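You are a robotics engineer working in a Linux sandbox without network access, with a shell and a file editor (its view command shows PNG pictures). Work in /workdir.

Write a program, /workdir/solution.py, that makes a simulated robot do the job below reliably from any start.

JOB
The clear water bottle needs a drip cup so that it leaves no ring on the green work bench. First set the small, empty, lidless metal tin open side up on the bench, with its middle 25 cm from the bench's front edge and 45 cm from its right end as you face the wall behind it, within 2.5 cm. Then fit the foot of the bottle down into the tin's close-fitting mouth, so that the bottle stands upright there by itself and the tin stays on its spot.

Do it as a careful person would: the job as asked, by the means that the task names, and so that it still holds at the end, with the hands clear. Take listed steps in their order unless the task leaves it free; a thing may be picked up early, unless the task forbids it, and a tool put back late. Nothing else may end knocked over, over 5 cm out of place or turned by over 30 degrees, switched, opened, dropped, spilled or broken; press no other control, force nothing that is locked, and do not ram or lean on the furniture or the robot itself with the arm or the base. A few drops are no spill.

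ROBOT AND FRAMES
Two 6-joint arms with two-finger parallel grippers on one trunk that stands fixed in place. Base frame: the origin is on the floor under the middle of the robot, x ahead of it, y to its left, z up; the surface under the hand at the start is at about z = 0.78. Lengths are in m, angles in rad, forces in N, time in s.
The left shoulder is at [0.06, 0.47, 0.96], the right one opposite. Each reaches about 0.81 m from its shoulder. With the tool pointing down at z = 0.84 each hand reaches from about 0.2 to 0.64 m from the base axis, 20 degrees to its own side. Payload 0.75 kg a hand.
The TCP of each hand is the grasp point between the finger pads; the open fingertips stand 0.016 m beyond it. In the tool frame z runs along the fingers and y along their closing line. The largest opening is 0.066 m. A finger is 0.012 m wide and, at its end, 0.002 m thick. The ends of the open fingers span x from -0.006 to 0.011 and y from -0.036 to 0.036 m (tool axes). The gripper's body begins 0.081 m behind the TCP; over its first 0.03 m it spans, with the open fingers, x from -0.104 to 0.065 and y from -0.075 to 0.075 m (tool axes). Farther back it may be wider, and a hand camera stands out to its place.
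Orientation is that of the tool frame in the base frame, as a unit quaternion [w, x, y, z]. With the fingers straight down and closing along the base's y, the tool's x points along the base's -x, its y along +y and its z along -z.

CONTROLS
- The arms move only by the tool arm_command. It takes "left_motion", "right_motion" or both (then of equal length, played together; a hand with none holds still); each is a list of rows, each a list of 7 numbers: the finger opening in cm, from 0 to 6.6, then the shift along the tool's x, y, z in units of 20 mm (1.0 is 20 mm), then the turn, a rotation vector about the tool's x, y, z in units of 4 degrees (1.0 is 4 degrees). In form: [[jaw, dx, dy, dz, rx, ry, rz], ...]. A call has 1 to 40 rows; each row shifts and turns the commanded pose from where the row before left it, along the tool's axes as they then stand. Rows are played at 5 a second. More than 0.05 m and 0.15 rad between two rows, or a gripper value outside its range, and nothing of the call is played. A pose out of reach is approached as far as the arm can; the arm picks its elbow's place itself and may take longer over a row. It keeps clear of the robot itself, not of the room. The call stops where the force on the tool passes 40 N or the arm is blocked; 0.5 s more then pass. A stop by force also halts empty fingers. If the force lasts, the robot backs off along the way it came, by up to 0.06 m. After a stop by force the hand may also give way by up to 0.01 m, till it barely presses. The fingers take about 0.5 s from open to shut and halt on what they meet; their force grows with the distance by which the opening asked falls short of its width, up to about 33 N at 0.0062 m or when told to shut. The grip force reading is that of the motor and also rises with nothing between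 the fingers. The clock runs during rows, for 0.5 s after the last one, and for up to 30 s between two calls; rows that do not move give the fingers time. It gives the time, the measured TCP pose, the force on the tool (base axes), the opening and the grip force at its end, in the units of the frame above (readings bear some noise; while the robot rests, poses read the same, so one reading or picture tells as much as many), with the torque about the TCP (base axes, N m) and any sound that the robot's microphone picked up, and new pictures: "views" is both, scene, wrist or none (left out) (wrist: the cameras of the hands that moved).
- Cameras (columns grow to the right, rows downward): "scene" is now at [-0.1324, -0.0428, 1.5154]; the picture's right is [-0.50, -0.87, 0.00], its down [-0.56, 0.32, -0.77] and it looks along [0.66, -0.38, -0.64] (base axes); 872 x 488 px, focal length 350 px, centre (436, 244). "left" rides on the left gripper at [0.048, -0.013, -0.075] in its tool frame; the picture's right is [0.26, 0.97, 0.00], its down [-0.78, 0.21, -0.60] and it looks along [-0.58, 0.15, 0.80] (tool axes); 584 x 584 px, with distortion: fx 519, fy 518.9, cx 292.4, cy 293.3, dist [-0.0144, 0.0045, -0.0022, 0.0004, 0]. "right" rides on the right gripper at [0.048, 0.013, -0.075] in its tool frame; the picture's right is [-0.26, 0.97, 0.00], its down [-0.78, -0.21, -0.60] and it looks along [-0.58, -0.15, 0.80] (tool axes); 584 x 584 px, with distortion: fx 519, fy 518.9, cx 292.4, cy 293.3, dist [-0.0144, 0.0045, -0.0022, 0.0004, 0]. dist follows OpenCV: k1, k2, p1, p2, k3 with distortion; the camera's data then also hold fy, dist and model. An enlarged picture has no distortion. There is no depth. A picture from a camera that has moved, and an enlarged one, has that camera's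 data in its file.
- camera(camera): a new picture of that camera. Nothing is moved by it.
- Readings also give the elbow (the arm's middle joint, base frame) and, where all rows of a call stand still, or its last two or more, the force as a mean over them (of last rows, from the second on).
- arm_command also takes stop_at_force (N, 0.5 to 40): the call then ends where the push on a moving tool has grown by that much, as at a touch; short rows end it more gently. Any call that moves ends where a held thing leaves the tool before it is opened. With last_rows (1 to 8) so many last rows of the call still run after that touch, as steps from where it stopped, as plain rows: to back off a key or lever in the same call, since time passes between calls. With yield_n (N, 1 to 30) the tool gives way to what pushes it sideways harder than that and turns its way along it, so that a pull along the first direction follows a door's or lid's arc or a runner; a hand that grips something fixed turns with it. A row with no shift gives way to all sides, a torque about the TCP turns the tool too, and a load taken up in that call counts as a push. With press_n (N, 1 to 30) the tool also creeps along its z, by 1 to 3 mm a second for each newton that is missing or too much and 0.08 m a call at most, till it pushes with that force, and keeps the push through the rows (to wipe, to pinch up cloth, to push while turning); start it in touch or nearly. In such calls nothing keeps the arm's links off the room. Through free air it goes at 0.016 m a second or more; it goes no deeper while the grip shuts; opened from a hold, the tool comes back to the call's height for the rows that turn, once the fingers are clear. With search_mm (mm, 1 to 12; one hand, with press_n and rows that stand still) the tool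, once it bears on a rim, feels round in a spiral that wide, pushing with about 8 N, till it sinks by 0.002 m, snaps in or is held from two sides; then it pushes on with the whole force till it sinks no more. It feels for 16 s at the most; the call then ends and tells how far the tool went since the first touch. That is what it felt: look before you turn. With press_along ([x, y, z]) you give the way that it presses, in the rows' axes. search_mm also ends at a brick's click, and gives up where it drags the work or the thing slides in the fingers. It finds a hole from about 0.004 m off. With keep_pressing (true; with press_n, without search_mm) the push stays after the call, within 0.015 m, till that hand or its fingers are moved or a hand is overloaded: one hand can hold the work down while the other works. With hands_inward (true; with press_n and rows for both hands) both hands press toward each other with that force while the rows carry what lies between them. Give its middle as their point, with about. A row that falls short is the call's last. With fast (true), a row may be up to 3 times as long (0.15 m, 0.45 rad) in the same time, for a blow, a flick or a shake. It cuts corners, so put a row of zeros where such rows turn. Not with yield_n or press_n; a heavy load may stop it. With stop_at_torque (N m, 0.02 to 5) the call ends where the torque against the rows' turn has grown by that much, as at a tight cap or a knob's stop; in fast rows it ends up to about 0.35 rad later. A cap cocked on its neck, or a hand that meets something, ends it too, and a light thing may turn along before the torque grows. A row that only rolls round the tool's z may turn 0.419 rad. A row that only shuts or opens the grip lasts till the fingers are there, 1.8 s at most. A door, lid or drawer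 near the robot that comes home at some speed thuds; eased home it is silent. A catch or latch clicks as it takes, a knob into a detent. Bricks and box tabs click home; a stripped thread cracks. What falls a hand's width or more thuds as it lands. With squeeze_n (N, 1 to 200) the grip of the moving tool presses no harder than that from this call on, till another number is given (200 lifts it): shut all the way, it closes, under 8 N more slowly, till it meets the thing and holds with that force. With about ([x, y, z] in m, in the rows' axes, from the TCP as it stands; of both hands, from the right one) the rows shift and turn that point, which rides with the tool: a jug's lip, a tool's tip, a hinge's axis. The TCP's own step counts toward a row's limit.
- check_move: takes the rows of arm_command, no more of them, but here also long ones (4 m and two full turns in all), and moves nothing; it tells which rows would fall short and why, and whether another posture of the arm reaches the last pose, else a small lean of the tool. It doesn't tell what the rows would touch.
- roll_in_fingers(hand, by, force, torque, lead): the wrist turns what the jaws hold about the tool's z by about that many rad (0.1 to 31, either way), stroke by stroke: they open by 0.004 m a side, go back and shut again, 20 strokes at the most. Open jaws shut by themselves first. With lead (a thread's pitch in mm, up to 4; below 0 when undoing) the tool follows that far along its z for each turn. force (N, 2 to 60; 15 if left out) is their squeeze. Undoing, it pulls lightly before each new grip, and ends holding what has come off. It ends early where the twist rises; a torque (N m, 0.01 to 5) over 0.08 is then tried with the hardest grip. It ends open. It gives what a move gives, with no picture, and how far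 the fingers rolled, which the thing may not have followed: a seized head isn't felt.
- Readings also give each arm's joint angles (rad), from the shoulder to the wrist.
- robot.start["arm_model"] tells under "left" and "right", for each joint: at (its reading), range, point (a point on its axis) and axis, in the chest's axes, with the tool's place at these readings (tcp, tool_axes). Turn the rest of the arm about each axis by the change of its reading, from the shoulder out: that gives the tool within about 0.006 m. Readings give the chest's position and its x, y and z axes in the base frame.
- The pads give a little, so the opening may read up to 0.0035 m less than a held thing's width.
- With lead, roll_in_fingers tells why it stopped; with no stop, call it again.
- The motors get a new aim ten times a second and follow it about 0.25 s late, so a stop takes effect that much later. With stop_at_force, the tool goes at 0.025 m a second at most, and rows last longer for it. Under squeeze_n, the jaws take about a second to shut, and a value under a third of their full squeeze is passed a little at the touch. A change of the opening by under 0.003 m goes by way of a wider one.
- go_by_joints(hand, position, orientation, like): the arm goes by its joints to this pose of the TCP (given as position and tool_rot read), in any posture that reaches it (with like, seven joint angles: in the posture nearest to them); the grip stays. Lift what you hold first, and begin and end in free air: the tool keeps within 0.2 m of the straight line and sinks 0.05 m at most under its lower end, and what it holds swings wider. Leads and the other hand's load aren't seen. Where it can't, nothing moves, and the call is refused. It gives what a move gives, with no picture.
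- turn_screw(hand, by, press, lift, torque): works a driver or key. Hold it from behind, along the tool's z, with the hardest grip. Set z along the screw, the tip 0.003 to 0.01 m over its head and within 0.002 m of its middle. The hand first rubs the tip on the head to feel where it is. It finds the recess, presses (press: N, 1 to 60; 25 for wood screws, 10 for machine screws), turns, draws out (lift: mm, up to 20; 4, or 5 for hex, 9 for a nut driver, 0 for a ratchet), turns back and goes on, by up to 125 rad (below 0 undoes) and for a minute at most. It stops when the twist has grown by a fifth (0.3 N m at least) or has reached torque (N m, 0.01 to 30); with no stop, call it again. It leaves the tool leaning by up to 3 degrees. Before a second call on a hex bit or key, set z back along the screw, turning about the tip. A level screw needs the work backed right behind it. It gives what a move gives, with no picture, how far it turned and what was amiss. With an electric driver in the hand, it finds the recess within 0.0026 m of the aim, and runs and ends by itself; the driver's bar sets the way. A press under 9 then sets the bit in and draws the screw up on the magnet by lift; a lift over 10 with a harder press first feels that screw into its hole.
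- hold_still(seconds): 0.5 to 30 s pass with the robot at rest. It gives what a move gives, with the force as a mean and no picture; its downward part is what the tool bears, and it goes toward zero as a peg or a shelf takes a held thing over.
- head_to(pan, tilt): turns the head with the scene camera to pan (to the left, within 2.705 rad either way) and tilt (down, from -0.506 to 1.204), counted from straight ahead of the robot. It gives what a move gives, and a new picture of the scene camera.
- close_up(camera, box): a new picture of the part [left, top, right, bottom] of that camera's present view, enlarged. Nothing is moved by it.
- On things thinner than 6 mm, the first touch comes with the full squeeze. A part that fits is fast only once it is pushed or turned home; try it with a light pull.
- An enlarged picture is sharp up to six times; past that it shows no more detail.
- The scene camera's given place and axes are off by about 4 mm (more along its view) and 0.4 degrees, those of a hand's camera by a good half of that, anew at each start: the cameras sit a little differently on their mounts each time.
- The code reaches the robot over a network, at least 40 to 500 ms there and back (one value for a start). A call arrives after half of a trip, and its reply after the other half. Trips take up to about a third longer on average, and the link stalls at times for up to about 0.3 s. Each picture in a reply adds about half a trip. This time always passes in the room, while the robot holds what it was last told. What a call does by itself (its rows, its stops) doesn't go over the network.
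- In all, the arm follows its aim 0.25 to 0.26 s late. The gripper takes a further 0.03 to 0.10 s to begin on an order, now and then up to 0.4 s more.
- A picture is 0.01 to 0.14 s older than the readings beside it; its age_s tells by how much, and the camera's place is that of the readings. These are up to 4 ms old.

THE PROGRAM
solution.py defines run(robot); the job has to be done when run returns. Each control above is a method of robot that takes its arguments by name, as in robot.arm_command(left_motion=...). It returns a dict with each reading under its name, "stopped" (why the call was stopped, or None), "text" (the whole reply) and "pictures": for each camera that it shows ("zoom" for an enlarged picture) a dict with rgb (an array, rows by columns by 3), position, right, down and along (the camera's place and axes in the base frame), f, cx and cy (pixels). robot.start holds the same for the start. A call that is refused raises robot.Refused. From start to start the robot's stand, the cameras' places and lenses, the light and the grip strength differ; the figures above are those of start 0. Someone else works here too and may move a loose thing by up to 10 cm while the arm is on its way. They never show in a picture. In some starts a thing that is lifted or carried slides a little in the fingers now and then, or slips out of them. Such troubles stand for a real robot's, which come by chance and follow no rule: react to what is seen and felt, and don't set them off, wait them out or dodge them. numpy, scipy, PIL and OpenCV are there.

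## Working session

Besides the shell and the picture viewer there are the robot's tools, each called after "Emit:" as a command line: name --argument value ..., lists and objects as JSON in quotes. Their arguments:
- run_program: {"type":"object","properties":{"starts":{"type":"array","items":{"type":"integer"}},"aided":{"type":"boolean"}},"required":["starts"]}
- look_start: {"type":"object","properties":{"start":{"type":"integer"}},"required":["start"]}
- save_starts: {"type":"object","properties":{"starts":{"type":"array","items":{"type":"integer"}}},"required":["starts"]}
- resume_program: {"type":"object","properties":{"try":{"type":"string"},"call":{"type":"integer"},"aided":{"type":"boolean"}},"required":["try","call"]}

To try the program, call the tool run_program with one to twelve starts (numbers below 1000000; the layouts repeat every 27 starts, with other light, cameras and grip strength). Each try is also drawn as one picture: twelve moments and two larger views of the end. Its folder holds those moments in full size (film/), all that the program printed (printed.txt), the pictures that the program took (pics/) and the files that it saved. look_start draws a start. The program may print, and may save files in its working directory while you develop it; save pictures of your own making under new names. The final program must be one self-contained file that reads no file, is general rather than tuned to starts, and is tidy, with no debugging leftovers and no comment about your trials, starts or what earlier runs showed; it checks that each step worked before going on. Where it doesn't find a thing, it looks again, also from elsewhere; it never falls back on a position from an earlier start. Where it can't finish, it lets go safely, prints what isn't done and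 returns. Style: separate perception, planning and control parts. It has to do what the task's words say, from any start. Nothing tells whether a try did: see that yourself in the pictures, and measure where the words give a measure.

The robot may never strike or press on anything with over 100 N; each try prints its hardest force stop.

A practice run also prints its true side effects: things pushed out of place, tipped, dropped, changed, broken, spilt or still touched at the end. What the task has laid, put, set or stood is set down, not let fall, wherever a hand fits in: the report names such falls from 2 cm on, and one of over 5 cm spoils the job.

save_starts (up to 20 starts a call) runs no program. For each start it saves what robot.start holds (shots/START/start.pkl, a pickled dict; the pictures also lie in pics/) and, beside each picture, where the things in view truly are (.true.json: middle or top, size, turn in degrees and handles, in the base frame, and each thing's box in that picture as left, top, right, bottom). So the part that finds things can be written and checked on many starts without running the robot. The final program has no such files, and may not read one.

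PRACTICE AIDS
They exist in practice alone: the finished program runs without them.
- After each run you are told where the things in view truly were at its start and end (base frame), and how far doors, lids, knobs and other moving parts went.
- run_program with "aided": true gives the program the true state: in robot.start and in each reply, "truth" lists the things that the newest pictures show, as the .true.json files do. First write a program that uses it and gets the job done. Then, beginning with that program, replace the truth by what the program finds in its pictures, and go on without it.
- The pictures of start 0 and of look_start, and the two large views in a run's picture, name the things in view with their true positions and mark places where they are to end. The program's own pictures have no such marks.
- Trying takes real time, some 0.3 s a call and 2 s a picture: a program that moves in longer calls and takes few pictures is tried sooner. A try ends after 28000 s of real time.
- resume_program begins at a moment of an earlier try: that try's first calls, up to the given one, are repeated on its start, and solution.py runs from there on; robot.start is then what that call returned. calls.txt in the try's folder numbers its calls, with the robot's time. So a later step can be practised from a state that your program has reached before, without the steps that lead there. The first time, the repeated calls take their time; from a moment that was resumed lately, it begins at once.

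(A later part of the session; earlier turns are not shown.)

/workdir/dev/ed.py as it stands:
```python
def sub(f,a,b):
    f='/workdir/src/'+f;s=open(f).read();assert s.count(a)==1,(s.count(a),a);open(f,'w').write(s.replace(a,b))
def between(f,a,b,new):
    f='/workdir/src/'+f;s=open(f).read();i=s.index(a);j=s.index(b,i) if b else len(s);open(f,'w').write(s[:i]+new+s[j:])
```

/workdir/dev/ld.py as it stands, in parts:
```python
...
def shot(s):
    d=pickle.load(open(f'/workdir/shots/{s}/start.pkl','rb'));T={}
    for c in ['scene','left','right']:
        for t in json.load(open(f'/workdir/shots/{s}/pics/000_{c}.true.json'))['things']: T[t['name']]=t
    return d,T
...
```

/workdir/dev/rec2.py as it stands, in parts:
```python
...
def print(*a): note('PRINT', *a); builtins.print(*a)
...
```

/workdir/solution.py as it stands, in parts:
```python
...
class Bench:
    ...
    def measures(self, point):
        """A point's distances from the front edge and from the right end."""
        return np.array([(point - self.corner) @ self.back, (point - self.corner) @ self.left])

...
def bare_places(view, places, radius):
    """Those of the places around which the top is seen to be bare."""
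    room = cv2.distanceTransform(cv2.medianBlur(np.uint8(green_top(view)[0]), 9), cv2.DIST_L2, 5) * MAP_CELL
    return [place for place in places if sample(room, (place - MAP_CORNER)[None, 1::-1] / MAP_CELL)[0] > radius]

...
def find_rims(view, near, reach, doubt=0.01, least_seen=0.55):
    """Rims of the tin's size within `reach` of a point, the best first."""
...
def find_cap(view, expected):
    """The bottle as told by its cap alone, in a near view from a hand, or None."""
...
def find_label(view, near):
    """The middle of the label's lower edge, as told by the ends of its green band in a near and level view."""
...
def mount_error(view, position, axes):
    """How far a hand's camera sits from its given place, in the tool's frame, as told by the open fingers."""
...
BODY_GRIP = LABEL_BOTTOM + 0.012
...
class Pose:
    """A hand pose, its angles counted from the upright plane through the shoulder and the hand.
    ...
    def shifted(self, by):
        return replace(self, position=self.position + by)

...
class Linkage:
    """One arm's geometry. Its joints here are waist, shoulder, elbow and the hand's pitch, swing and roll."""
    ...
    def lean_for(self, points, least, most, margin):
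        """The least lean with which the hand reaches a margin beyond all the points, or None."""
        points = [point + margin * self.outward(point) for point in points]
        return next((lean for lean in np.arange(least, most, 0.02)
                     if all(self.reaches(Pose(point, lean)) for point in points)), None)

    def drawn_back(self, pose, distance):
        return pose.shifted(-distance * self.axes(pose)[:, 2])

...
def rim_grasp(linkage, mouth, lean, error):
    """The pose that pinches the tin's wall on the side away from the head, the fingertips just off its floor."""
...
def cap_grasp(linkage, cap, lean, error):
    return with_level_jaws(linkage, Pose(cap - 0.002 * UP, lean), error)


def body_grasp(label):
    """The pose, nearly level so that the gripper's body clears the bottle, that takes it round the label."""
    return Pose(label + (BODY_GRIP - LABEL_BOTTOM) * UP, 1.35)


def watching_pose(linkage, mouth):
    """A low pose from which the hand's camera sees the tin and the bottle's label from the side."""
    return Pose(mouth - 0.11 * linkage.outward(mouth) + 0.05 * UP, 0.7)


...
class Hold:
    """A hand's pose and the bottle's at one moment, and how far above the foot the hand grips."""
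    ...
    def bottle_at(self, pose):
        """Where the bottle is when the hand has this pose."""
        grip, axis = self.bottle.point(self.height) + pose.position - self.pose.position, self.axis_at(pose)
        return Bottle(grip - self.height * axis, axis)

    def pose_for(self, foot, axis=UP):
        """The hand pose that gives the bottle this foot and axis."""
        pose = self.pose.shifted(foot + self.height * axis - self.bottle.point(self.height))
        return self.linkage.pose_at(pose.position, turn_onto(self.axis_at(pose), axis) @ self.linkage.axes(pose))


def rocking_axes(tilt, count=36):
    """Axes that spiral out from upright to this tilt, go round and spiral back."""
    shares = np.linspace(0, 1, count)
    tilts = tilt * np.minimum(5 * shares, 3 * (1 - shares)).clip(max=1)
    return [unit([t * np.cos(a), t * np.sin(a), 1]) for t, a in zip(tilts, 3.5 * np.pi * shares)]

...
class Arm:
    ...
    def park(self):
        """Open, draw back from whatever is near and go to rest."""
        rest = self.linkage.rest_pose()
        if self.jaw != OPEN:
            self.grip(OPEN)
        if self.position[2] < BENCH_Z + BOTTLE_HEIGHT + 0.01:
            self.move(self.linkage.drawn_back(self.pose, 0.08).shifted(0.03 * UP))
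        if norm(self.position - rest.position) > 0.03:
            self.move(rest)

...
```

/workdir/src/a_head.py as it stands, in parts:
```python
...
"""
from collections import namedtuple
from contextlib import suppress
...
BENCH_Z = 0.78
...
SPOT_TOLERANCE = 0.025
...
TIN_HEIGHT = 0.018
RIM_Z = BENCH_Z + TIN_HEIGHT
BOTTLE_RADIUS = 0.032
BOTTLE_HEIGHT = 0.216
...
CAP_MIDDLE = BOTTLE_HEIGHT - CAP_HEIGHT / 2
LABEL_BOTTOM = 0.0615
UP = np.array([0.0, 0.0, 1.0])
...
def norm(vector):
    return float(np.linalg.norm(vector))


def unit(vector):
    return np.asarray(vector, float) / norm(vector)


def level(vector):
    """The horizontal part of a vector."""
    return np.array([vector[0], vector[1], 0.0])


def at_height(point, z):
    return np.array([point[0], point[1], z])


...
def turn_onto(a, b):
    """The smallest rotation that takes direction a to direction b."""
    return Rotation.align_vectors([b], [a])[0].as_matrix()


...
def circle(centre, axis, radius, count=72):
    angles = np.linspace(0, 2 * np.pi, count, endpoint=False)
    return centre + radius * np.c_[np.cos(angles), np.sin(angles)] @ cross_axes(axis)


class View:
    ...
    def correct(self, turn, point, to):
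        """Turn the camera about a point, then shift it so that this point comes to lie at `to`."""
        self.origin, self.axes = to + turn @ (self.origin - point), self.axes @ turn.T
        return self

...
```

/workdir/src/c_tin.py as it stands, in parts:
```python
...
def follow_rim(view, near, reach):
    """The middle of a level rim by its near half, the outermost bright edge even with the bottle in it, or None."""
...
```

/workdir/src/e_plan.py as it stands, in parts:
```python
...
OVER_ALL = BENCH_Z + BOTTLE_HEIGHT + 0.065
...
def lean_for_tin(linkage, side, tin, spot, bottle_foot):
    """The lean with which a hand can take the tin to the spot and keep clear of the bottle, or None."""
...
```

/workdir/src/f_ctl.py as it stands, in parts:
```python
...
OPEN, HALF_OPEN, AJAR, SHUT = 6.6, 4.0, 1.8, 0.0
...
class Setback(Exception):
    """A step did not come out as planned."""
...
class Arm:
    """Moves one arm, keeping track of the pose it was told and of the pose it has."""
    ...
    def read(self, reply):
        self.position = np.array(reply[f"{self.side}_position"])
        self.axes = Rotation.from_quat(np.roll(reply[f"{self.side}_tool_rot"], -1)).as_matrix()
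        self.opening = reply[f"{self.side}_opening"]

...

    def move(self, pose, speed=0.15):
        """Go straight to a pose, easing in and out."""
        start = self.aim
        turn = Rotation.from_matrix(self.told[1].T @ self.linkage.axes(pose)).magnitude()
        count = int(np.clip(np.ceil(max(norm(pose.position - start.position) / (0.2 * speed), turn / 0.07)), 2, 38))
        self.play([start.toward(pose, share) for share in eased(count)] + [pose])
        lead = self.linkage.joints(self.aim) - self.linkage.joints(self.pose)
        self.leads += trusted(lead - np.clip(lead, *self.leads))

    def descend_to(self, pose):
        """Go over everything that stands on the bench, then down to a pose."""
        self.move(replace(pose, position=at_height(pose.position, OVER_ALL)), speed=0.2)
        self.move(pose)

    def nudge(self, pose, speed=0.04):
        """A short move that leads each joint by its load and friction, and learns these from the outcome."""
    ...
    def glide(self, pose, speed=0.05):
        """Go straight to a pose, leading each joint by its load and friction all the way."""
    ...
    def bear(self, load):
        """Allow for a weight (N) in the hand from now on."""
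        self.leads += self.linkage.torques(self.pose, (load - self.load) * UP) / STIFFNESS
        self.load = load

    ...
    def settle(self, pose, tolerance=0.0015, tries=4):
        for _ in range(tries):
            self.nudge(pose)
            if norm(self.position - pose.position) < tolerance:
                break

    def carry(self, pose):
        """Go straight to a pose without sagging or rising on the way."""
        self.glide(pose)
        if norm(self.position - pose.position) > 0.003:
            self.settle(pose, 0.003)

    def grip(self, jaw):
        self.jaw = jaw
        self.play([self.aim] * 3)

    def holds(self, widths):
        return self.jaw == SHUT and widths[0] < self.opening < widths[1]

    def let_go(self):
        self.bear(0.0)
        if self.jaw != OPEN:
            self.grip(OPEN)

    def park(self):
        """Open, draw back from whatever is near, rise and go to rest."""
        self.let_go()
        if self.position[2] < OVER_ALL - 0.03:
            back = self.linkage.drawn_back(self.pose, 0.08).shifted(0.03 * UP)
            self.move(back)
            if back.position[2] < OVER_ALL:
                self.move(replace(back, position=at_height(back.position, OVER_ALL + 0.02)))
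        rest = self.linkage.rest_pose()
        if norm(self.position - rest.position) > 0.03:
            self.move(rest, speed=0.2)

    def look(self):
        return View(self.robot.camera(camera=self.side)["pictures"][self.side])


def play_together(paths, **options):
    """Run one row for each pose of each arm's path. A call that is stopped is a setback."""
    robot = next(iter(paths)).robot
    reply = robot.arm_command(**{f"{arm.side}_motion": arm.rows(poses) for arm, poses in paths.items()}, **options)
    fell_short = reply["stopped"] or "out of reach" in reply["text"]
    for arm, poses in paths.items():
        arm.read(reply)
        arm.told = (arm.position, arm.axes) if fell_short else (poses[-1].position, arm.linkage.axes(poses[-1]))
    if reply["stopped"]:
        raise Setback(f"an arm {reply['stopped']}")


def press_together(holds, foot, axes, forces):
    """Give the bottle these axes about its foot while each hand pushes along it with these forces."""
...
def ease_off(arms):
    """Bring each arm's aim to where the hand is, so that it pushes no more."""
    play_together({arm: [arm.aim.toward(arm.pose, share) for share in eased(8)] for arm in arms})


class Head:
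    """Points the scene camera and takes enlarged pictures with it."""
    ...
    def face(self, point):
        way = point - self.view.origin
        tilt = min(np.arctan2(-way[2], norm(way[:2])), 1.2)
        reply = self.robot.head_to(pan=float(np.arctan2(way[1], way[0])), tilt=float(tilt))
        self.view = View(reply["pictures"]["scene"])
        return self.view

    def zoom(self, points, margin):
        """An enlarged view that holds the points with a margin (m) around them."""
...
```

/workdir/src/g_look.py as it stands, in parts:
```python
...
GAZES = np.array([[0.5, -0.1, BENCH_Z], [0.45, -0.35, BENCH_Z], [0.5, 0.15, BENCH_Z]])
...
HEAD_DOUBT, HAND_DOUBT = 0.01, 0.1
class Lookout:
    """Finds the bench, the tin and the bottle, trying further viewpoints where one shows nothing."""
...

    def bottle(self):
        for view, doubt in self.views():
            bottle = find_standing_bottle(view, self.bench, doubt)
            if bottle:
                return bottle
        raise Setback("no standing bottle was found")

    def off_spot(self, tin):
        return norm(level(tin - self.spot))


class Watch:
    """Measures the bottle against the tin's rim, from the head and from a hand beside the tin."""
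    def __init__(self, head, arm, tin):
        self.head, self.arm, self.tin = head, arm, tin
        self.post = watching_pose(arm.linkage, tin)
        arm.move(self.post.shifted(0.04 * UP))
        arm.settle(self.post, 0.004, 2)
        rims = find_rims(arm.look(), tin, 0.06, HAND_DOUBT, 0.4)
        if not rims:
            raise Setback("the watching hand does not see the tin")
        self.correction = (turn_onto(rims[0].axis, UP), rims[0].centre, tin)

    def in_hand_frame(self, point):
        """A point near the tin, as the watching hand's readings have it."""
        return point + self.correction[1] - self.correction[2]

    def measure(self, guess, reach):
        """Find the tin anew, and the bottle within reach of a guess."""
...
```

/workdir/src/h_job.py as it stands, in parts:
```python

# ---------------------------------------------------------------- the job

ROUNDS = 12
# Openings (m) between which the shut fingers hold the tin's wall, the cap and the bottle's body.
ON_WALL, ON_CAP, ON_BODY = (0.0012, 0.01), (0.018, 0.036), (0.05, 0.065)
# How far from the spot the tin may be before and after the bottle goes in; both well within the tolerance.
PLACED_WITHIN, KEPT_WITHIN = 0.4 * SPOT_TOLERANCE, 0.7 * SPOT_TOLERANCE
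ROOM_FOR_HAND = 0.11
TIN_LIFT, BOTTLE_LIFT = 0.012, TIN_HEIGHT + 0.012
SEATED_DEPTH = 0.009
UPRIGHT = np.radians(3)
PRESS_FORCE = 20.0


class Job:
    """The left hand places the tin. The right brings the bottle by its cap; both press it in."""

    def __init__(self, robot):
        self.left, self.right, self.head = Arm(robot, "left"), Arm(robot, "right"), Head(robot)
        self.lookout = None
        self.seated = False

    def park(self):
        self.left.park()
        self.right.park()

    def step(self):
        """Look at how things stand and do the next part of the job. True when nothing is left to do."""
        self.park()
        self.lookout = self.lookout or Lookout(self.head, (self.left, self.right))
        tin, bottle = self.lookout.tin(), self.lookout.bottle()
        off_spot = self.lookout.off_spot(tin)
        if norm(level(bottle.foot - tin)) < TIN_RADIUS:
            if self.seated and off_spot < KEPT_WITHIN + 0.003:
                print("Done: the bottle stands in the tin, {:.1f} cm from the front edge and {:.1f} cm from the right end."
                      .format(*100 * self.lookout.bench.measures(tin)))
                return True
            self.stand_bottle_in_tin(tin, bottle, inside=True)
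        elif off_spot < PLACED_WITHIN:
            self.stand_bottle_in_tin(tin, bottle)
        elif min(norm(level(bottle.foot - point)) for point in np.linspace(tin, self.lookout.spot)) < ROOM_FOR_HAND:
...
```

```bash
cd /workdir && python3 - <<'E'
exec(open('dev/ed.py').read())
sub('a_head.py','from collections import namedtuple','import re\nfrom collections import namedtuple')
between('f_ctl.py','    fell_short = reply','    if reply["stopped"]:\n        raise','''    for arm, poses in paths.items():
        arm.read(reply)
        short = re.search(rf"{arm.side} hand out of reach.*short by ([\\d.]+) m and ([\\d.]+) rad", reply["text"])
        unplaced, unturned = (reply["stopped"] or (short and float(short[group]) > 0) for group in (1, 2))
        arm.told = (arm.position if unplaced else poses[-1].position, arm.axes if unturned else arm.linkage.axes(poses[-1]))
''')
sub('f_ctl.py','''    def carry(self, pose):''','''    def carry(self, pose, tries=3):''')
sub('f_ctl.py','''            self.settle(pose, 0.003)''','''            self.settle(pose, 0.003, tries)''')
sub('g_look.py','''    def bottle(self):''','''    def tin_round(self, bottle):
        """The middle of the tin's mouth if the bottle stands in it, else None."""
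        near = at_height(bottle.foot, RIM_Z)
        return follow_rim(self.head.zoom([near, near + 0.13 * UP], 0.065), near, 0.015)

    def bottle(self):''')
between('g_look.py','''        self.post = watching_pose''','''        rims = find_rims(arm.look(), tin, 0.06''','''        self.take_post()
''')
sub('g_look.py','''    def in_hand_frame(self''','''    def take_post(self):
        post = watching_pose(self.arm.linkage, self.tin)
        if self.arm.position[2] > OVER_ALL:
            self.arm.descend_to(post.shifted(0.03 * UP))
        else:
            self.arm.move(post.shifted(0.02 * UP))
        self.arm.settle(post, 0.005, 2)

    def in_hand_frame(self''')
open('src/h_job.py','w').write('''

# ---------------------------------------------------------------- the job

ROUNDS = 14
# Openings (m) between which the shut fingers hold the tin's wall, the cap and the bottle's body.
ON_WALL, ON_CAP, ON_BODY = (0.0012, 0.01), (0.018, 0.036), (0.05, 0.065)
# How far from the spot the tin may be before and after the bottle goes in; both well within the tolerance.
PLACED_WITHIN, KEPT_WITHIN = 0.45 * SPOT_TOLERANCE, 0.65 * SPOT_TOLERANCE
LOW_LIFT, LIFT_OVER_TIN = 0.012, TIN_HEIGHT + 0.01
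SEATED_DEPTH = 0.01
UPRIGHT = np.radians(4)
BOTTLE_WEIGHT, PRESS_FORCE = 4.0, 21.0


class Job:
    """One hand places the tin. The right hand brings the bottle by its cap; both press it in."""

    def __init__(self, robot):
        self.left, self.right, self.head = Arm(robot, "left"), Arm(robot, "right"), Head(robot)
        self.lookout = self.watch = None
        self.entered = self.seated = False

    def park(self):
        self.left.park()
        self.right.park()

    def step(self):
        """Look at how things stand and do the next part of the job. True when nothing is left to do."""
        self.park()
        self.lookout = self.lookout or Lookout(self.head, (self.left, self.right))
        bottle = self.lookout.bottle()
        tin = self.lookout.tin_round(bottle) if self.entered else None
        if tin is None:
            self.entered = self.seated = False
            self.bring_together(self.lookout.tin(), bottle)
        elif self.seated and self.lookout.off_spot(tin) < KEPT_WITHIN + 0.002:
            print("Done: the bottle stands in the tin, {:.1f} cm from the front edge and {:.1f} cm from the right end."
                  .format(*100 * self.lookout.bench.measures(tin)))
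            return True
        else:
            self.watch.tin = tin
            self.watch.take_post()
            self.seat(self.remeasure(self.take_bottle(bottle, self.lookout.spot), 0.02))
        return False

    def bring_together(self, tin, bottle):
        plan = self.plan_for_tin(tin, bottle.foot)
        if self.lookout.off_spot(tin) < PLACED_WITHIN:
            self.seat(self.bring_bottle(tin, bottle))
        elif plan:
            self.place_tin(tin, *plan)
        else:
            self.set_bottle_aside(tin, bottle)

    # The tin.

    def plan_for_tin(self, tin, bottle_foot):
        """The arm, the side of the tin and the lean with which the tin can be taken to its spot, or None."""
        for arm, side in ((self.left, 1), (self.left, -1), (self.right, -1), (self.right, 1)):
            lean = lean_for_tin(arm.linkage, side, tin, self.lookout.spot, bottle_foot)
            if lean is not None:
                return arm, side, lean
        return None

    def place_tin(self, tin, arm, side, lean):
        """Pinch the tin's wall, checking on the way in that it stays where it was seen, and set it on the spot."""
        arm.descend_to(arm.linkage.drawn_back(Pose(tin, lean), 0.06))
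        rims = find_rims(arm.look(), tin, 0.05, HAND_DOUBT, 0.6)
        if not rims or norm(level(rims[0].centre - tin)) > 0.04:
            raise Setback("the tin is not where it was")
        error = turn_onto(rims[0].axis, UP)
        mouth = arm.position + error @ (rims[0].centre - arm.position)
        grasp, goal = (rim_grasp(arm.linkage, point, lean, side, error)
                       for point in (mouth, mouth + level(self.lookout.spot - tin)))
        arm.settle(grasp.shifted(0.022 * UP), 0.003)
        rims = find_rims(arm.look().correct(error, arm.position, arm.position), mouth, 0.02, 0.02, 0.3)
        if not rims or norm(level(rims[0].centre - mouth)) > 0.01:
            raise Setback("the tin is not under the fingers")
        arm.jaw = HALF_OPEN
        try:
            arm.settle(grasp, 0.0025, 3)
            arm.grip(SHUT)
            for pose in (grasp, goal):
                if not arm.holds(ON_WALL):
                    raise Setback("the fingers do not hold the tin")
                arm.carry(pose.shifted(LOW_LIFT * UP))
        finally:
            if arm.holds(ON_WALL):
                arm.carry(replace(arm.pose, position=at_height(arm.position, goal.position[2] + 0.001)), tries=1)
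            arm.grip(AJAR)
            arm.glide(arm.pose.shifted(0.035 * UP))

    # The bottle.

    def lean_for_cap(self, points):
        caps = [at_height(point, BENCH_Z + BOTTLE_HEIGHT + LIFT_OVER_TIN) for point in points]
        return self.right.linkage.lean_for(caps, 0.85, 1.5, margin=0.01)

    def take_bottle(self, bottle, goal):
        """Pinch the cap, checking on the way in that it stays where it was seen."""
        arm, lean = self.right, self.lean_for_cap([bottle.foot, goal])
        if lean is None:
            raise Setback("the bottle is out of reach")
        arm.move(arm.linkage.drawn_back(Pose(bottle.cap, lean), 0.08))
        cap = bottle.cap
        for slack, distance in ((0.045, 0.04), (0.012, 0.0), (0.008, None)):
            seen = find_cap(arm.look(), bottle)
            if seen is None or norm(seen.cap - cap) > slack:
                raise Setback("the bottle is not where it was")
            if distance is not None:
                error = turn_onto(seen.axis, UP)
                cap = arm.position + error @ (seen.cap - arm.position)
                arm.settle(arm.linkage.drawn_back(cap_grasp(arm.linkage, cap, lean, error), distance), 0.002, 3)
        arm.grip(SHUT)
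        if not arm.holds(ON_CAP):
            raise Setback("the fingers do not hold the cap")
        arm.bear(BOTTLE_WEIGHT)
        return Hold(arm.linkage, arm.pose, bottle, CAP_MIDDLE)

    def carry_bottle(self, hold, goal, lift=LIFT_OVER_TIN):
        for point in (hold.bottle_at(self.right.pose).foot, goal):
            self.right.carry(hold.pose_for(at_height(point, BENCH_Z + lift)))
            if not self.right.holds(ON_CAP):
                raise Setback("the bottle left the fingers")

    def put_bottle_down(self, hold, foot, lift=LIFT_OVER_TIN):
        self.carry_bottle(hold, foot, lift)
        self.right.carry(hold.pose_for(foot - 0.002 * UP), tries=1)

    def set_bottle_aside(self, tin, bottle):
        """Take the bottle to the nearest bare place that leaves room for placing the tin."""
        places = [place for distance in (0.08, 0.12, 0.16, 0.2, 0.25)
                  for place in circle(at_height(bottle.foot, BENCH_Z), UP, distance, 24)]
        for place in bare_places(self.head.face(GAZES[0]), places, BOTTLE_RADIUS + 0.015):
            if self.lean_for_cap([place]) and all(self.plan_for_tin(tin, foot) for foot in circle(place, UP, 0.015, 6)):
                self.put_bottle_down(self.take_bottle(bottle, place), place)
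                return
        raise Setback("no way was found to take the tin to its spot")

    def bring_bottle(self, tin, bottle):
        """Carry the bottle over and rest its foot in the tin's mouth. If that fails, put it back."""
        self.watch = Watch(self.head, self.left, tin)
        hold = self.take_bottle(bottle, tin)
        try:
            self.carry_bottle(hold, tin)
            return self.enter_mouth(self.remeasure(hold, 0.02))
        except Setback:
            if self.right.holds(ON_CAP):
                self.put_bottle_down(hold, bottle.foot)
            raise

    def remeasure(self, hold, reach=0.006):
        pose = self.right.pose
        return replace(hold, pose=pose, bottle=self.watch.measure(hold.bottle_at(pose), reach))

    def enter_mouth(self, hold):
        """Lower the foot, steered by sight, until its rounded edge bears on the tin's mouth all round."""
        arm, bearing = self.right, False
        for _ in range(24):
            tin, foot = self.watch.tin, hold.bottle.foot
            if self.lookout.off_spot(tin) > SPOT_TOLERANCE:
                raise Setback("the tin has left its spot")
            aside, above, axis = norm(level(foot - tin)), foot[2] - tin[2], unit(hold.bottle.axis + UP)
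            inside = aside < 0.003 and above < -0.001
            if inside and bearing:
                self.entered = True
                return hold
            bearing = inside
            if inside:
                press_together({arm: hold}, (foot + tin) / 2, [hold.bottle.axis] * 5, np.linspace(-BOTTLE_WEIGHT, 6, 5))
            elif aside < 0.002 and above < 0.006 and hold.bottle.tilt < UPRIGHT:
                arm.glide(hold.pose_for(tin - 0.004 * UP, hold.bottle.axis))
            else:
                arm.nudge(hold.pose_for(tin + np.clip(aside, 0.003, 0.01) * UP, axis))
            hold = self.remeasure(hold)
        raise Setback("the foot did not find the tin's mouth")

    def is_seated(self, bottle):
        depth = self.watch.tin[2] - bottle.foot[2]
        print(f"The foot is {1000 * depth:.0f} mm deep and the bottle leans {np.degrees(bottle.tilt):.1f} degrees.")
        return depth > SEATED_DEPTH and bottle.tilt < UPRIGHT

    def seat(self, hold):
        """Press the bottle home with both hands, bring the tin back if it has crept, let go and look."""
        for tilt in np.radians([4, 4, 5, 6]):
            if self.is_seated(hold.bottle):
                break
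            try:
                self.press_home({self.right: hold, self.left: self.take_body(hold.bottle)}, tilt)
            except Setback as setback:
                print(f"While pressing, {setback}.")
            self.left.let_go()
            self.left.glide(self.left.linkage.drawn_back(self.left.pose, 0.06))
            self.watch.take_post()
            hold = self.remeasure(hold, 0.012)
        else:
            raise Setback("the bottle did not go home in the tin")
        if self.lookout.off_spot(self.watch.tin) > KEPT_WITHIN:
            way = level(self.lookout.spot - self.watch.tin)
            self.watch.tin = self.watch.tin + way
            self.watch.take_post()
            self.put_bottle_down(hold, hold.bottle.foot + way, LOW_LIFT)
        bottle = hold.bottle_at(self.right.pose)
        self.right.park()
        self.seated = self.is_seated(self.watch.measure(bottle, 0.012))

    def take_body(self, bottle):
        """Close the left hand round the label. The open fingers clear it by a millimetre, so they go by sight."""
        arm = self.left
        label = self.watch.in_hand_frame(bottle.point(LABEL_BOTTOM))
        arm.move(arm.linkage.drawn_back(body_grasp(label), 0.09).shifted(0.01 * UP))
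        mount = None
        for distance in (0.07, 0.035):
            arm.settle(arm.linkage.drawn_back(body_grasp(label), distance), 0.003, 2)
            view = arm.look()
            if mount is None:
                mount = mount_error(view, arm.position, arm.axes)
            view.origin += arm.axes @ mount
            label = find_label(view, label)
            if label is None:
                raise Setback("the label was not seen")
        for distance in (0.022, -0.002):
            arm.settle(arm.linkage.drawn_back(body_grasp(label), distance), 0.0012 if distance > 0 else 0.004, 3)
        arm.grip(SHUT)
        if not arm.holds(ON_BODY):
            raise Setback("the fingers did not hold the bottle's body")
        return Hold(arm.linkage, arm.pose, bottle, BODY_GRIP)

    def press_home(self, holds, tilt):
        """Push down and rock the bottle round until the hands have sunk by the tin's depth."""
        tin, axes = self.watch.tin, rocking_axes(tilt)
        press_together(holds, tin, [UP] * 8, np.linspace(3, PRESS_FORCE, 8))
        for _ in range(3):
            press_together(holds, tin, axes, [PRESS_FORCE] * len(axes))
            if holds[self.right].bottle_at(self.right.pose).foot[2] < tin[2] - SEATED_DEPTH - 0.003:
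                break
        ease_off(holds)


def run(robot):
    job = Job(robot)
    for _ in range(ROUNDS):
        try:
            if job.step():
                return
        except (Setback, robot.Refused) as setback:
            print(f"Looking again: {setback}.")
    with suppress(Setback, robot.Refused):
        job.park()
    print("Not done: the bottle does not stand in the tin on its spot.")
''')
E
sed -i "s/s\/stand_bottle_in_tin\\\\\/\/\//s\/bring_together\\\\\/\/\/; s\/bring_bottle\\\\\/\/\//" dev/tr; cat dev/tr; cat src/*.py dev/rec2.py > solution.py; python3 -c "import ast;ast.parse(open('solution.py').read())"
python3 - <<'E'
exec(open('/workdir/dev/ld.py').read())
d,T=shot(0)
for s in ('left','right'):
    K=Linkage(d,s)
    for side in (1,-1):
        print(s,side,[lean_for_tin(K,side,np.array(t+(RIM_Z,)),np.array([.47,-.08,RIM_Z]),np.array([.53,-.2,.78])) for t in ((.45,.08),(.549,-.067),(.461,-.086),(.40,-.15),(.55,.08),(.35,.08))])
E
```

```text
#!/bin/bash
sed -E "s/np.float64//g; s/array//g; s/([0-9]\.[0-9]{4})[0-9]+/\1/g; s/bring_together\///; s/bring_bottle\///; s/ +/ /g; s/\[ /[/g; s/[(),']//g; s/\. / /g; s/\.\]/]/g" /workdir/runs/$1*/trace.txt
left 1 [np.float64(0.6900000000000002), None, np.float64(0.6900000000000002), np.float64(0.8300000000000003), np.float64(0.6900000000000002), np.float64(0.6900000000000002)]
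left -1 [np.float64(0.6900000000000002), None, np.float64(0.6900000000000002), np.float64(0.8300000000000003), np.float64(0.6900000000000002), np.float64(0.6900000000000002)]
right 1 [None, None, None, None, None, None]
right -1 [np.float64(0.6100000000000001), np.float64(0.45), np.float64(0.45), np.float64(0.45), None, np.float64(0.45)]
```

Emit:
run_program --starts '[3,4,5]' --aided true

```text
start 3: the program ran to its end; ended at 5 s after 16 calls; force stops 0; side effects: none; picture: runs/034_start3/film.png
truly, at the start (base frame, m): used-up polish tin middle [0.45, 0.08, 0.789], turned -90.0 degrees; green work bench top [0.49, 0.32, 0.78], turned -90.0 degrees; water bottle middle [0.53, -0.2, 0.886], turned -90.0 degrees; lid middle [0.53, -0.2, 0.99], turned -90.0 degrees; sole brush middle [0.55, -0.38, 0.797], turned -70.0 degrees; right bench drawer middle [0.406, -0.187, 0.662], slid to 0.0 (shut 0.0, open 0.33); right small cupboard door middle [0.774, -0.119, 1.002], turned to 0.0 degrees (shut 0.0, open 112.0); middle bench drawer middle [0.406, 0.32, 0.662], slid to 0.0 (shut 0.0, open 0.33); steel water bowl middle [0.73, -0.405, 0.813], turned -90.0 degrees; left small cupboard door middle [0.774, 0.159, 1.002], turned to 0.0 degrees (shut 0.0, open 112.0)
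truly, at the end (base frame, m): used-up polish tin middle [0.45, 0.08, 0.789], turned -90.0 degrees; green work bench top [0.49, 0.32, 0.78], turned -90.0 degrees; water bottle middle [0.53, -0.2, 0.886], turned -90.0 degrees; lid middle [0.53, -0.2, 0.99], turned -90.0 degrees; sole brush middle [0.55, -0.38, 0.797], turned -70.0 degrees; right bench drawer middle [0.406, -0.187, 0.662], slid to 0.0 (shut 0.0, open 0.33); right small cupboard door middle [0.774, -0.119, 1.002], turned to 0.0 degrees (shut 0.0, open 112.0); steel water bowl middle [0.73, -0.405, 0.813], turned -90.0 degrees
truly, parts that move: right bench drawer slides from 0 (shut) to 330 (open) mm: 0 at the start, 0 to 0 on the way, 0 at the end; right small cupboard door turns from 0 (shut) to 112 (open) degrees: 0 at the start, 0 to 0 on the way, 0 at the end; middle bench drawer slides from 0 (shut) to 330 (open) mm: 0 at the start, 0 to 0 on the way, 0 at the end; left small cupboard door turns from 0 (shut) to 112 (open) degrees: 0 at the start, 0 to 0 on the way, 0 at the end
Looking again: row 4 steps farther than a row can; nothing moved.
Looking again: row 4 steps farther than a row can; nothing moved.
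Looking again: row 4 steps farther than a row can; nothing moved.
Looking again: row 4 steps farther than a row can; nothing moved.
Looking again: row 4 steps farther than a row can; nothing moved.
Looking again: row 4 steps farther than a row can; nothing moved.
Looking again: row 4 steps farther than a row can; nothing moved.
Looking again: row 4 steps farther than a row can; nothing moved.
Looking again: row 4 steps farther than a row can; nothing moved.
Looking again: row 4 steps farther than a row can; nothing moved.
Looking again: row 4 steps farther than a row can; nothing moved.
Looking again: row 4 steps farther than a row can; nothing moved.
Looking again: row 4 steps farther than a row can; nothing moved.
Looking again: row 4 steps farther than a row can; nothing moved.
Not done: the bottle does not stand in the tin on its spot.

start 4: the program ran to its end; ended at 4 s after 15 calls; force stops 0; side effects: none; picture: runs/034_start4/film.png
truly, at the start (base frame, m): used-up polish tin middle [0.45, 0.18, 0.789], turned -90.0 degrees; green work bench top [0.49, 0.42, 0.78], turned -90.0 degrees; water bottle middle [0.53, -0.1, 0.886], turned -90.0 degrees; lid middle [0.53, -0.1, 0.99], turned -90.0 degrees; sole brush middle [0.55, -0.28, 0.797], turned -70.0 degrees; right bench drawer middle [0.406, -0.087, 0.662], slid to 0.0 (shut 0.0, open 0.33)
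truly, at the end (base frame, m): used-up polish tin middle [0.45, 0.18, 0.789], turned -90.0 degrees; green work bench top [0.49, 0.42, 0.78], turned -90.0 degrees; water bottle middle [0.53, -0.1, 0.886], turned -90.0 degrees; lid middle [0.53, -0.1, 0.99], turned -90.0 degrees; sole brush middle [0.55, -0.28, 0.797], turned -70.0 degrees; right bench drawer middle [0.406, -0.087, 0.662], slid to 0.0 (shut 0.0, open 0.33)
truly, parts that move: right bench drawer slides from 0 (shut) to 330 (open) mm: 0 at the start, 0 to 0 on the way, 0 at the end; right small cupboard door turns from 0 (shut) to 112 (open) degrees: 0 at the start, 0 to 0 on the way, 0 at the end
Looking again: row 4 steps farther than a row can; nothing moved.
Looking again: row 4 steps farther than a row can; nothing moved.
Looking again: row 4 steps farther than a row can; nothing moved.
Looking again: row 4 steps farther than a row can; nothing moved.
Looking again: row 4 steps farther than a row can; nothing moved.
Looking again: row 4 steps farther than a row can; nothing moved.
Looking again: row 4 steps farther than a row can; nothing moved.
Looking again: row 4 steps farther than a row can; nothing moved.
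Looking again: row 4 steps farther than a row can; nothing moved.
Looking again: row 4 steps farther than a row can; nothing moved.
Looking again: row 4 steps farther than a row can; nothing moved.
Looking again: row 4 steps farther than a row can; nothing moved.
Looking again: row 4 steps farther than a row can; nothing moved.
Looking again: row 4 steps farther than a row can; nothing moved.
Not done: the bottle does not stand in the tin on its spot.

start 5: the program ran to its end; ended at 3 s after 15 calls; force stops 0; side effects: none; picture: runs/034_start5/film.png
truly, at the start (base frame, m): used-up polish tin middle [0.45, 0.13, 0.789], turned -90.0 degrees; green work bench top [0.49, 0.37, 0.78], turned -90.0 degrees; water bottle middle [0.53, -0.15, 0.886], turned -90.0 degrees; lid middle [0.53, -0.15, 0.99], turned -90.0 degrees; right bench drawer middle [0.406, -0.137, 0.662], slid to 0.0 (shut 0.0, open 0.33); sole brush middle [0.55, -0.33, 0.797], turned -70.0 degrees
truly, at the end (base frame, m): used-up polish tin middle [0.45, 0.13, 0.789], turned -90.0 degrees; green work bench top [0.49, 0.37, 0.78], turned -90.0 degrees; water bottle middle [0.53, -0.15, 0.886], turned -90.0 degrees; lid middle [0.53, -0.15, 0.99], turned -90.0 degrees; right bench drawer middle [0.406, -0.137, 0.662], slid to 0.0 (shut 0.0, open 0.33); sole brush middle [0.55, -0.33, 0.797], turned -70.0 degrees
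truly, parts that move: right bench drawer slides from 0 (shut) to 330 (open) mm: 0 at the start, 0 to 0 on the way, 0 at the end
Looking again: row 4 steps farther than a row can; nothing moved.
Looking again: row 4 steps farther than a row can; nothing moved.
Looking again: row 4 steps farther than a row can; nothing moved.
Looking again: row 4 steps farther than a row can; nothing moved.
Looking again: row 4 steps farther than a row can; nothing moved.
Looking again: row 4 steps farther than a row can; nothing moved.
Looking again: row 4 steps farther than a row can; nothing moved.
Looking again: row 4 steps farther than a row can; nothing moved.
Looking again: row 4 steps farther than a row can; nothing moved.
Looking again: row 4 steps farther than a row can; nothing moved.
Looking again: row 4 steps farther than a row can; nothing moved.
Looking again: row 4 steps farther than a row can; nothing moved.
Looking again: row 4 steps farther than a row can; nothing moved.
Looking again: row 4 steps farther than a row can; nothing moved.
Not done: the bottle does not stand in the tin on its spot.
```

```bash
cd /workdir && python3 - <<'E'
exec(open('dev/ed.py').read())
sub('f_ctl.py','OVER_ALL)), speed=0.2)','OVER_ALL)))')
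sub('f_ctl.py','self.move(rest, speed=0.2)','self.move(rest)')
sub('f_ctl.py','def move(self, pose, speed=0.15):','def move(self, pose):')
sub('f_ctl.py','max(norm(pose.position - start.position) / (0.2 * speed), turn / 0.07)','max(norm(pose.position - start.position) / 0.03, turn / 0.07)')
E
cat src/*.py dev/rec2.py > solution.py
```

```text
(no output)
```

Emit:
run_program --starts '[3,4,5]' --aided true

```text
start 3: the program ran to its end; ended at 150 s after 94 calls; force stops 0; side effects: none; picture: runs/035_start3/film.png
truly, at the start (base frame, m): used-up polish tin middle [0.45, 0.08, 0.789], turned -90.0 degrees; green work bench top [0.49, 0.32, 0.78], turned -90.0 degrees; water bottle middle [0.53, -0.2, 0.886], turned -90.0 degrees; lid middle [0.53, -0.2, 0.99], turned -90.0 degrees; sole brush middle [0.55, -0.38, 0.797], turned -70.0 degrees; right bench drawer middle [0.406, -0.187, 0.662], slid to 0.0 (shut 0.0, open 0.33); right small cupboard door middle [0.774, -0.119, 1.002], turned to 0.0 degrees (shut 0.0, open 112.0); middle bench drawer middle [0.406, 0.32, 0.662], slid to 0.0 (shut 0.0, open 0.33); steel water bowl middle [0.73, -0.405, 0.813], turned -90.0 degrees; left small cupboard door middle [0.774, 0.159, 1.002], turned to 0.0 degrees (shut 0.0, open 112.0)
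truly, at the end (base frame, m): used-up polish tin middle [0.466, -0.072, 0.789], turned -104.0 degrees; green work bench top [0.49, 0.32, 0.78], turned -90.0 degrees; water bottle middle [0.468, -0.073, 0.891], turned -78.0 degrees
truly, parts that move: right bench drawer slides from 0 (shut) to 330 (open) mm: 0 at the start, 0 to 0 on the way, 0 at the end; right small cupboard door turns from 0 (shut) to 112 (open) degrees: 0 at the start, 0 to 0 on the way, 0 at the end; middle bench drawer slides from 0 (shut) to 330 (open) mm: 0 at the start, 0 to 0 on the way, 0 at the end; left small cupboard door turns from 0 (shut) to 112 (open) degrees: 0 at the start, 0 to 0 on the way, 0 at the end
The foot is 2 mm deep and the bottle leans 0.5 degrees.
The foot is 13 mm deep and the bottle leans 2.9 degrees.
The foot is 13 mm deep and the bottle leans 2.1 degrees.
Done: the bottle stands in the tin, 23.6 cm from the front edge and 45.0 cm from the right end.

start 4: the program ran to its end; ended at 183 s after 114 calls; force stops 0; side effects: none; picture: runs/035_start4/film.png
truly, at the start (base frame, m): used-up polish tin middle [0.45, 0.18, 0.789], turned -90.0 degrees; green work bench top [0.49, 0.42, 0.78], turned -90.0 degrees; water bottle middle [0.53, -0.1, 0.886], turned -90.0 degrees; lid middle [0.53, -0.1, 0.99], turned -90.0 degrees; sole brush middle [0.55, -0.28, 0.797], turned -70.0 degrees; right bench drawer middle [0.406, -0.087, 0.662], slid to 0.0 (shut 0.0, open 0.33)
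truly, at the end (base frame, m): used-up polish tin middle [0.466, 0.021, 0.789], turned -104.0 degrees; green work bench top [0.49, 0.42, 0.78], turned -90.0 degrees; water bottle middle [0.466, 0.021, 0.89], turned -80.0 degrees
truly, parts that move: right bench drawer slides from 0 (shut) to 330 (open) mm: 0 at the start, 0 to 0 on the way, 0 at the end; left small cupboard door turns from 0 (shut) to 112 (open) degrees: 0 at the start, 0 to 0 on the way, 0 at the end; right small cupboard door turns from 0 (shut) to 112 (open) degrees: 0 at the start, 0 to 0 on the way, 0 at the end; middle bench drawer slides from 0 (shut) to 330 (open) mm: 0 at the start, 0 to 0 on the way, 0 at the end
Looking again: the bottle is not where it was.
The foot is 3 mm deep and the bottle leans 0.6 degrees.
The foot is 13 mm deep and the bottle leans 0.9 degrees.
The foot is 13 mm deep and the bottle leans 0.9 degrees.
Done: the bottle stands in the tin, 24.1 cm from the front edge and 45.0 cm from the right end.

start 5: the program ran to its end; ended at 137 s after 90 calls; force stops 0; side effects: none; picture: runs/035_start5/film.png
truly, at the start (base frame, m): used-up polish tin middle [0.45, 0.13, 0.789], turned -90.0 degrees; green work bench top [0.49, 0.37, 0.78], turned -90.0 degrees; water bottle middle [0.53, -0.15, 0.886], turned -90.0 degrees; lid middle [0.53, -0.15, 0.99], turned -90.0 degrees; right bench drawer middle [0.406, -0.137, 0.662], slid to 0.0 (shut 0.0, open 0.33); sole brush middle [0.55, -0.33, 0.797], turned -70.0 degrees
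truly, at the end (base frame, m): used-up polish tin middle [0.47, -0.022, 0.789], turned -101.0 degrees; green work bench top [0.49, 0.37, 0.78], turned -90.0 degrees; water bottle middle [0.468, -0.025, 0.891], turned -77.0 degrees
truly, parts that move: right bench drawer slides from 0 (shut) to 330 (open) mm: 0 at the start, 0 to 0 on the way, 0 at the end; left small cupboard door turns from 0 (shut) to 112 (open) degrees: 0 at the start, 0 to 0 on the way, 0 at the end; right small cupboard door turns from 0 (shut) to 112 (open) degrees: 0 at the start, 0 to 0 on the way, 0 at the end; middle bench drawer slides from 0 (shut) to 330 (open) mm: 0 at the start, 0 to 0 on the way, 0 at the end
The foot is 3 mm deep and the bottle leans 0.5 degrees.
The foot is 14 mm deep and the bottle leans 1.8 degrees.
The foot is 13 mm deep and the bottle leans 1.9 degrees.
Done: the bottle stands in the tin, 24.5 cm from the front edge and 45.7 cm from the right end.
```

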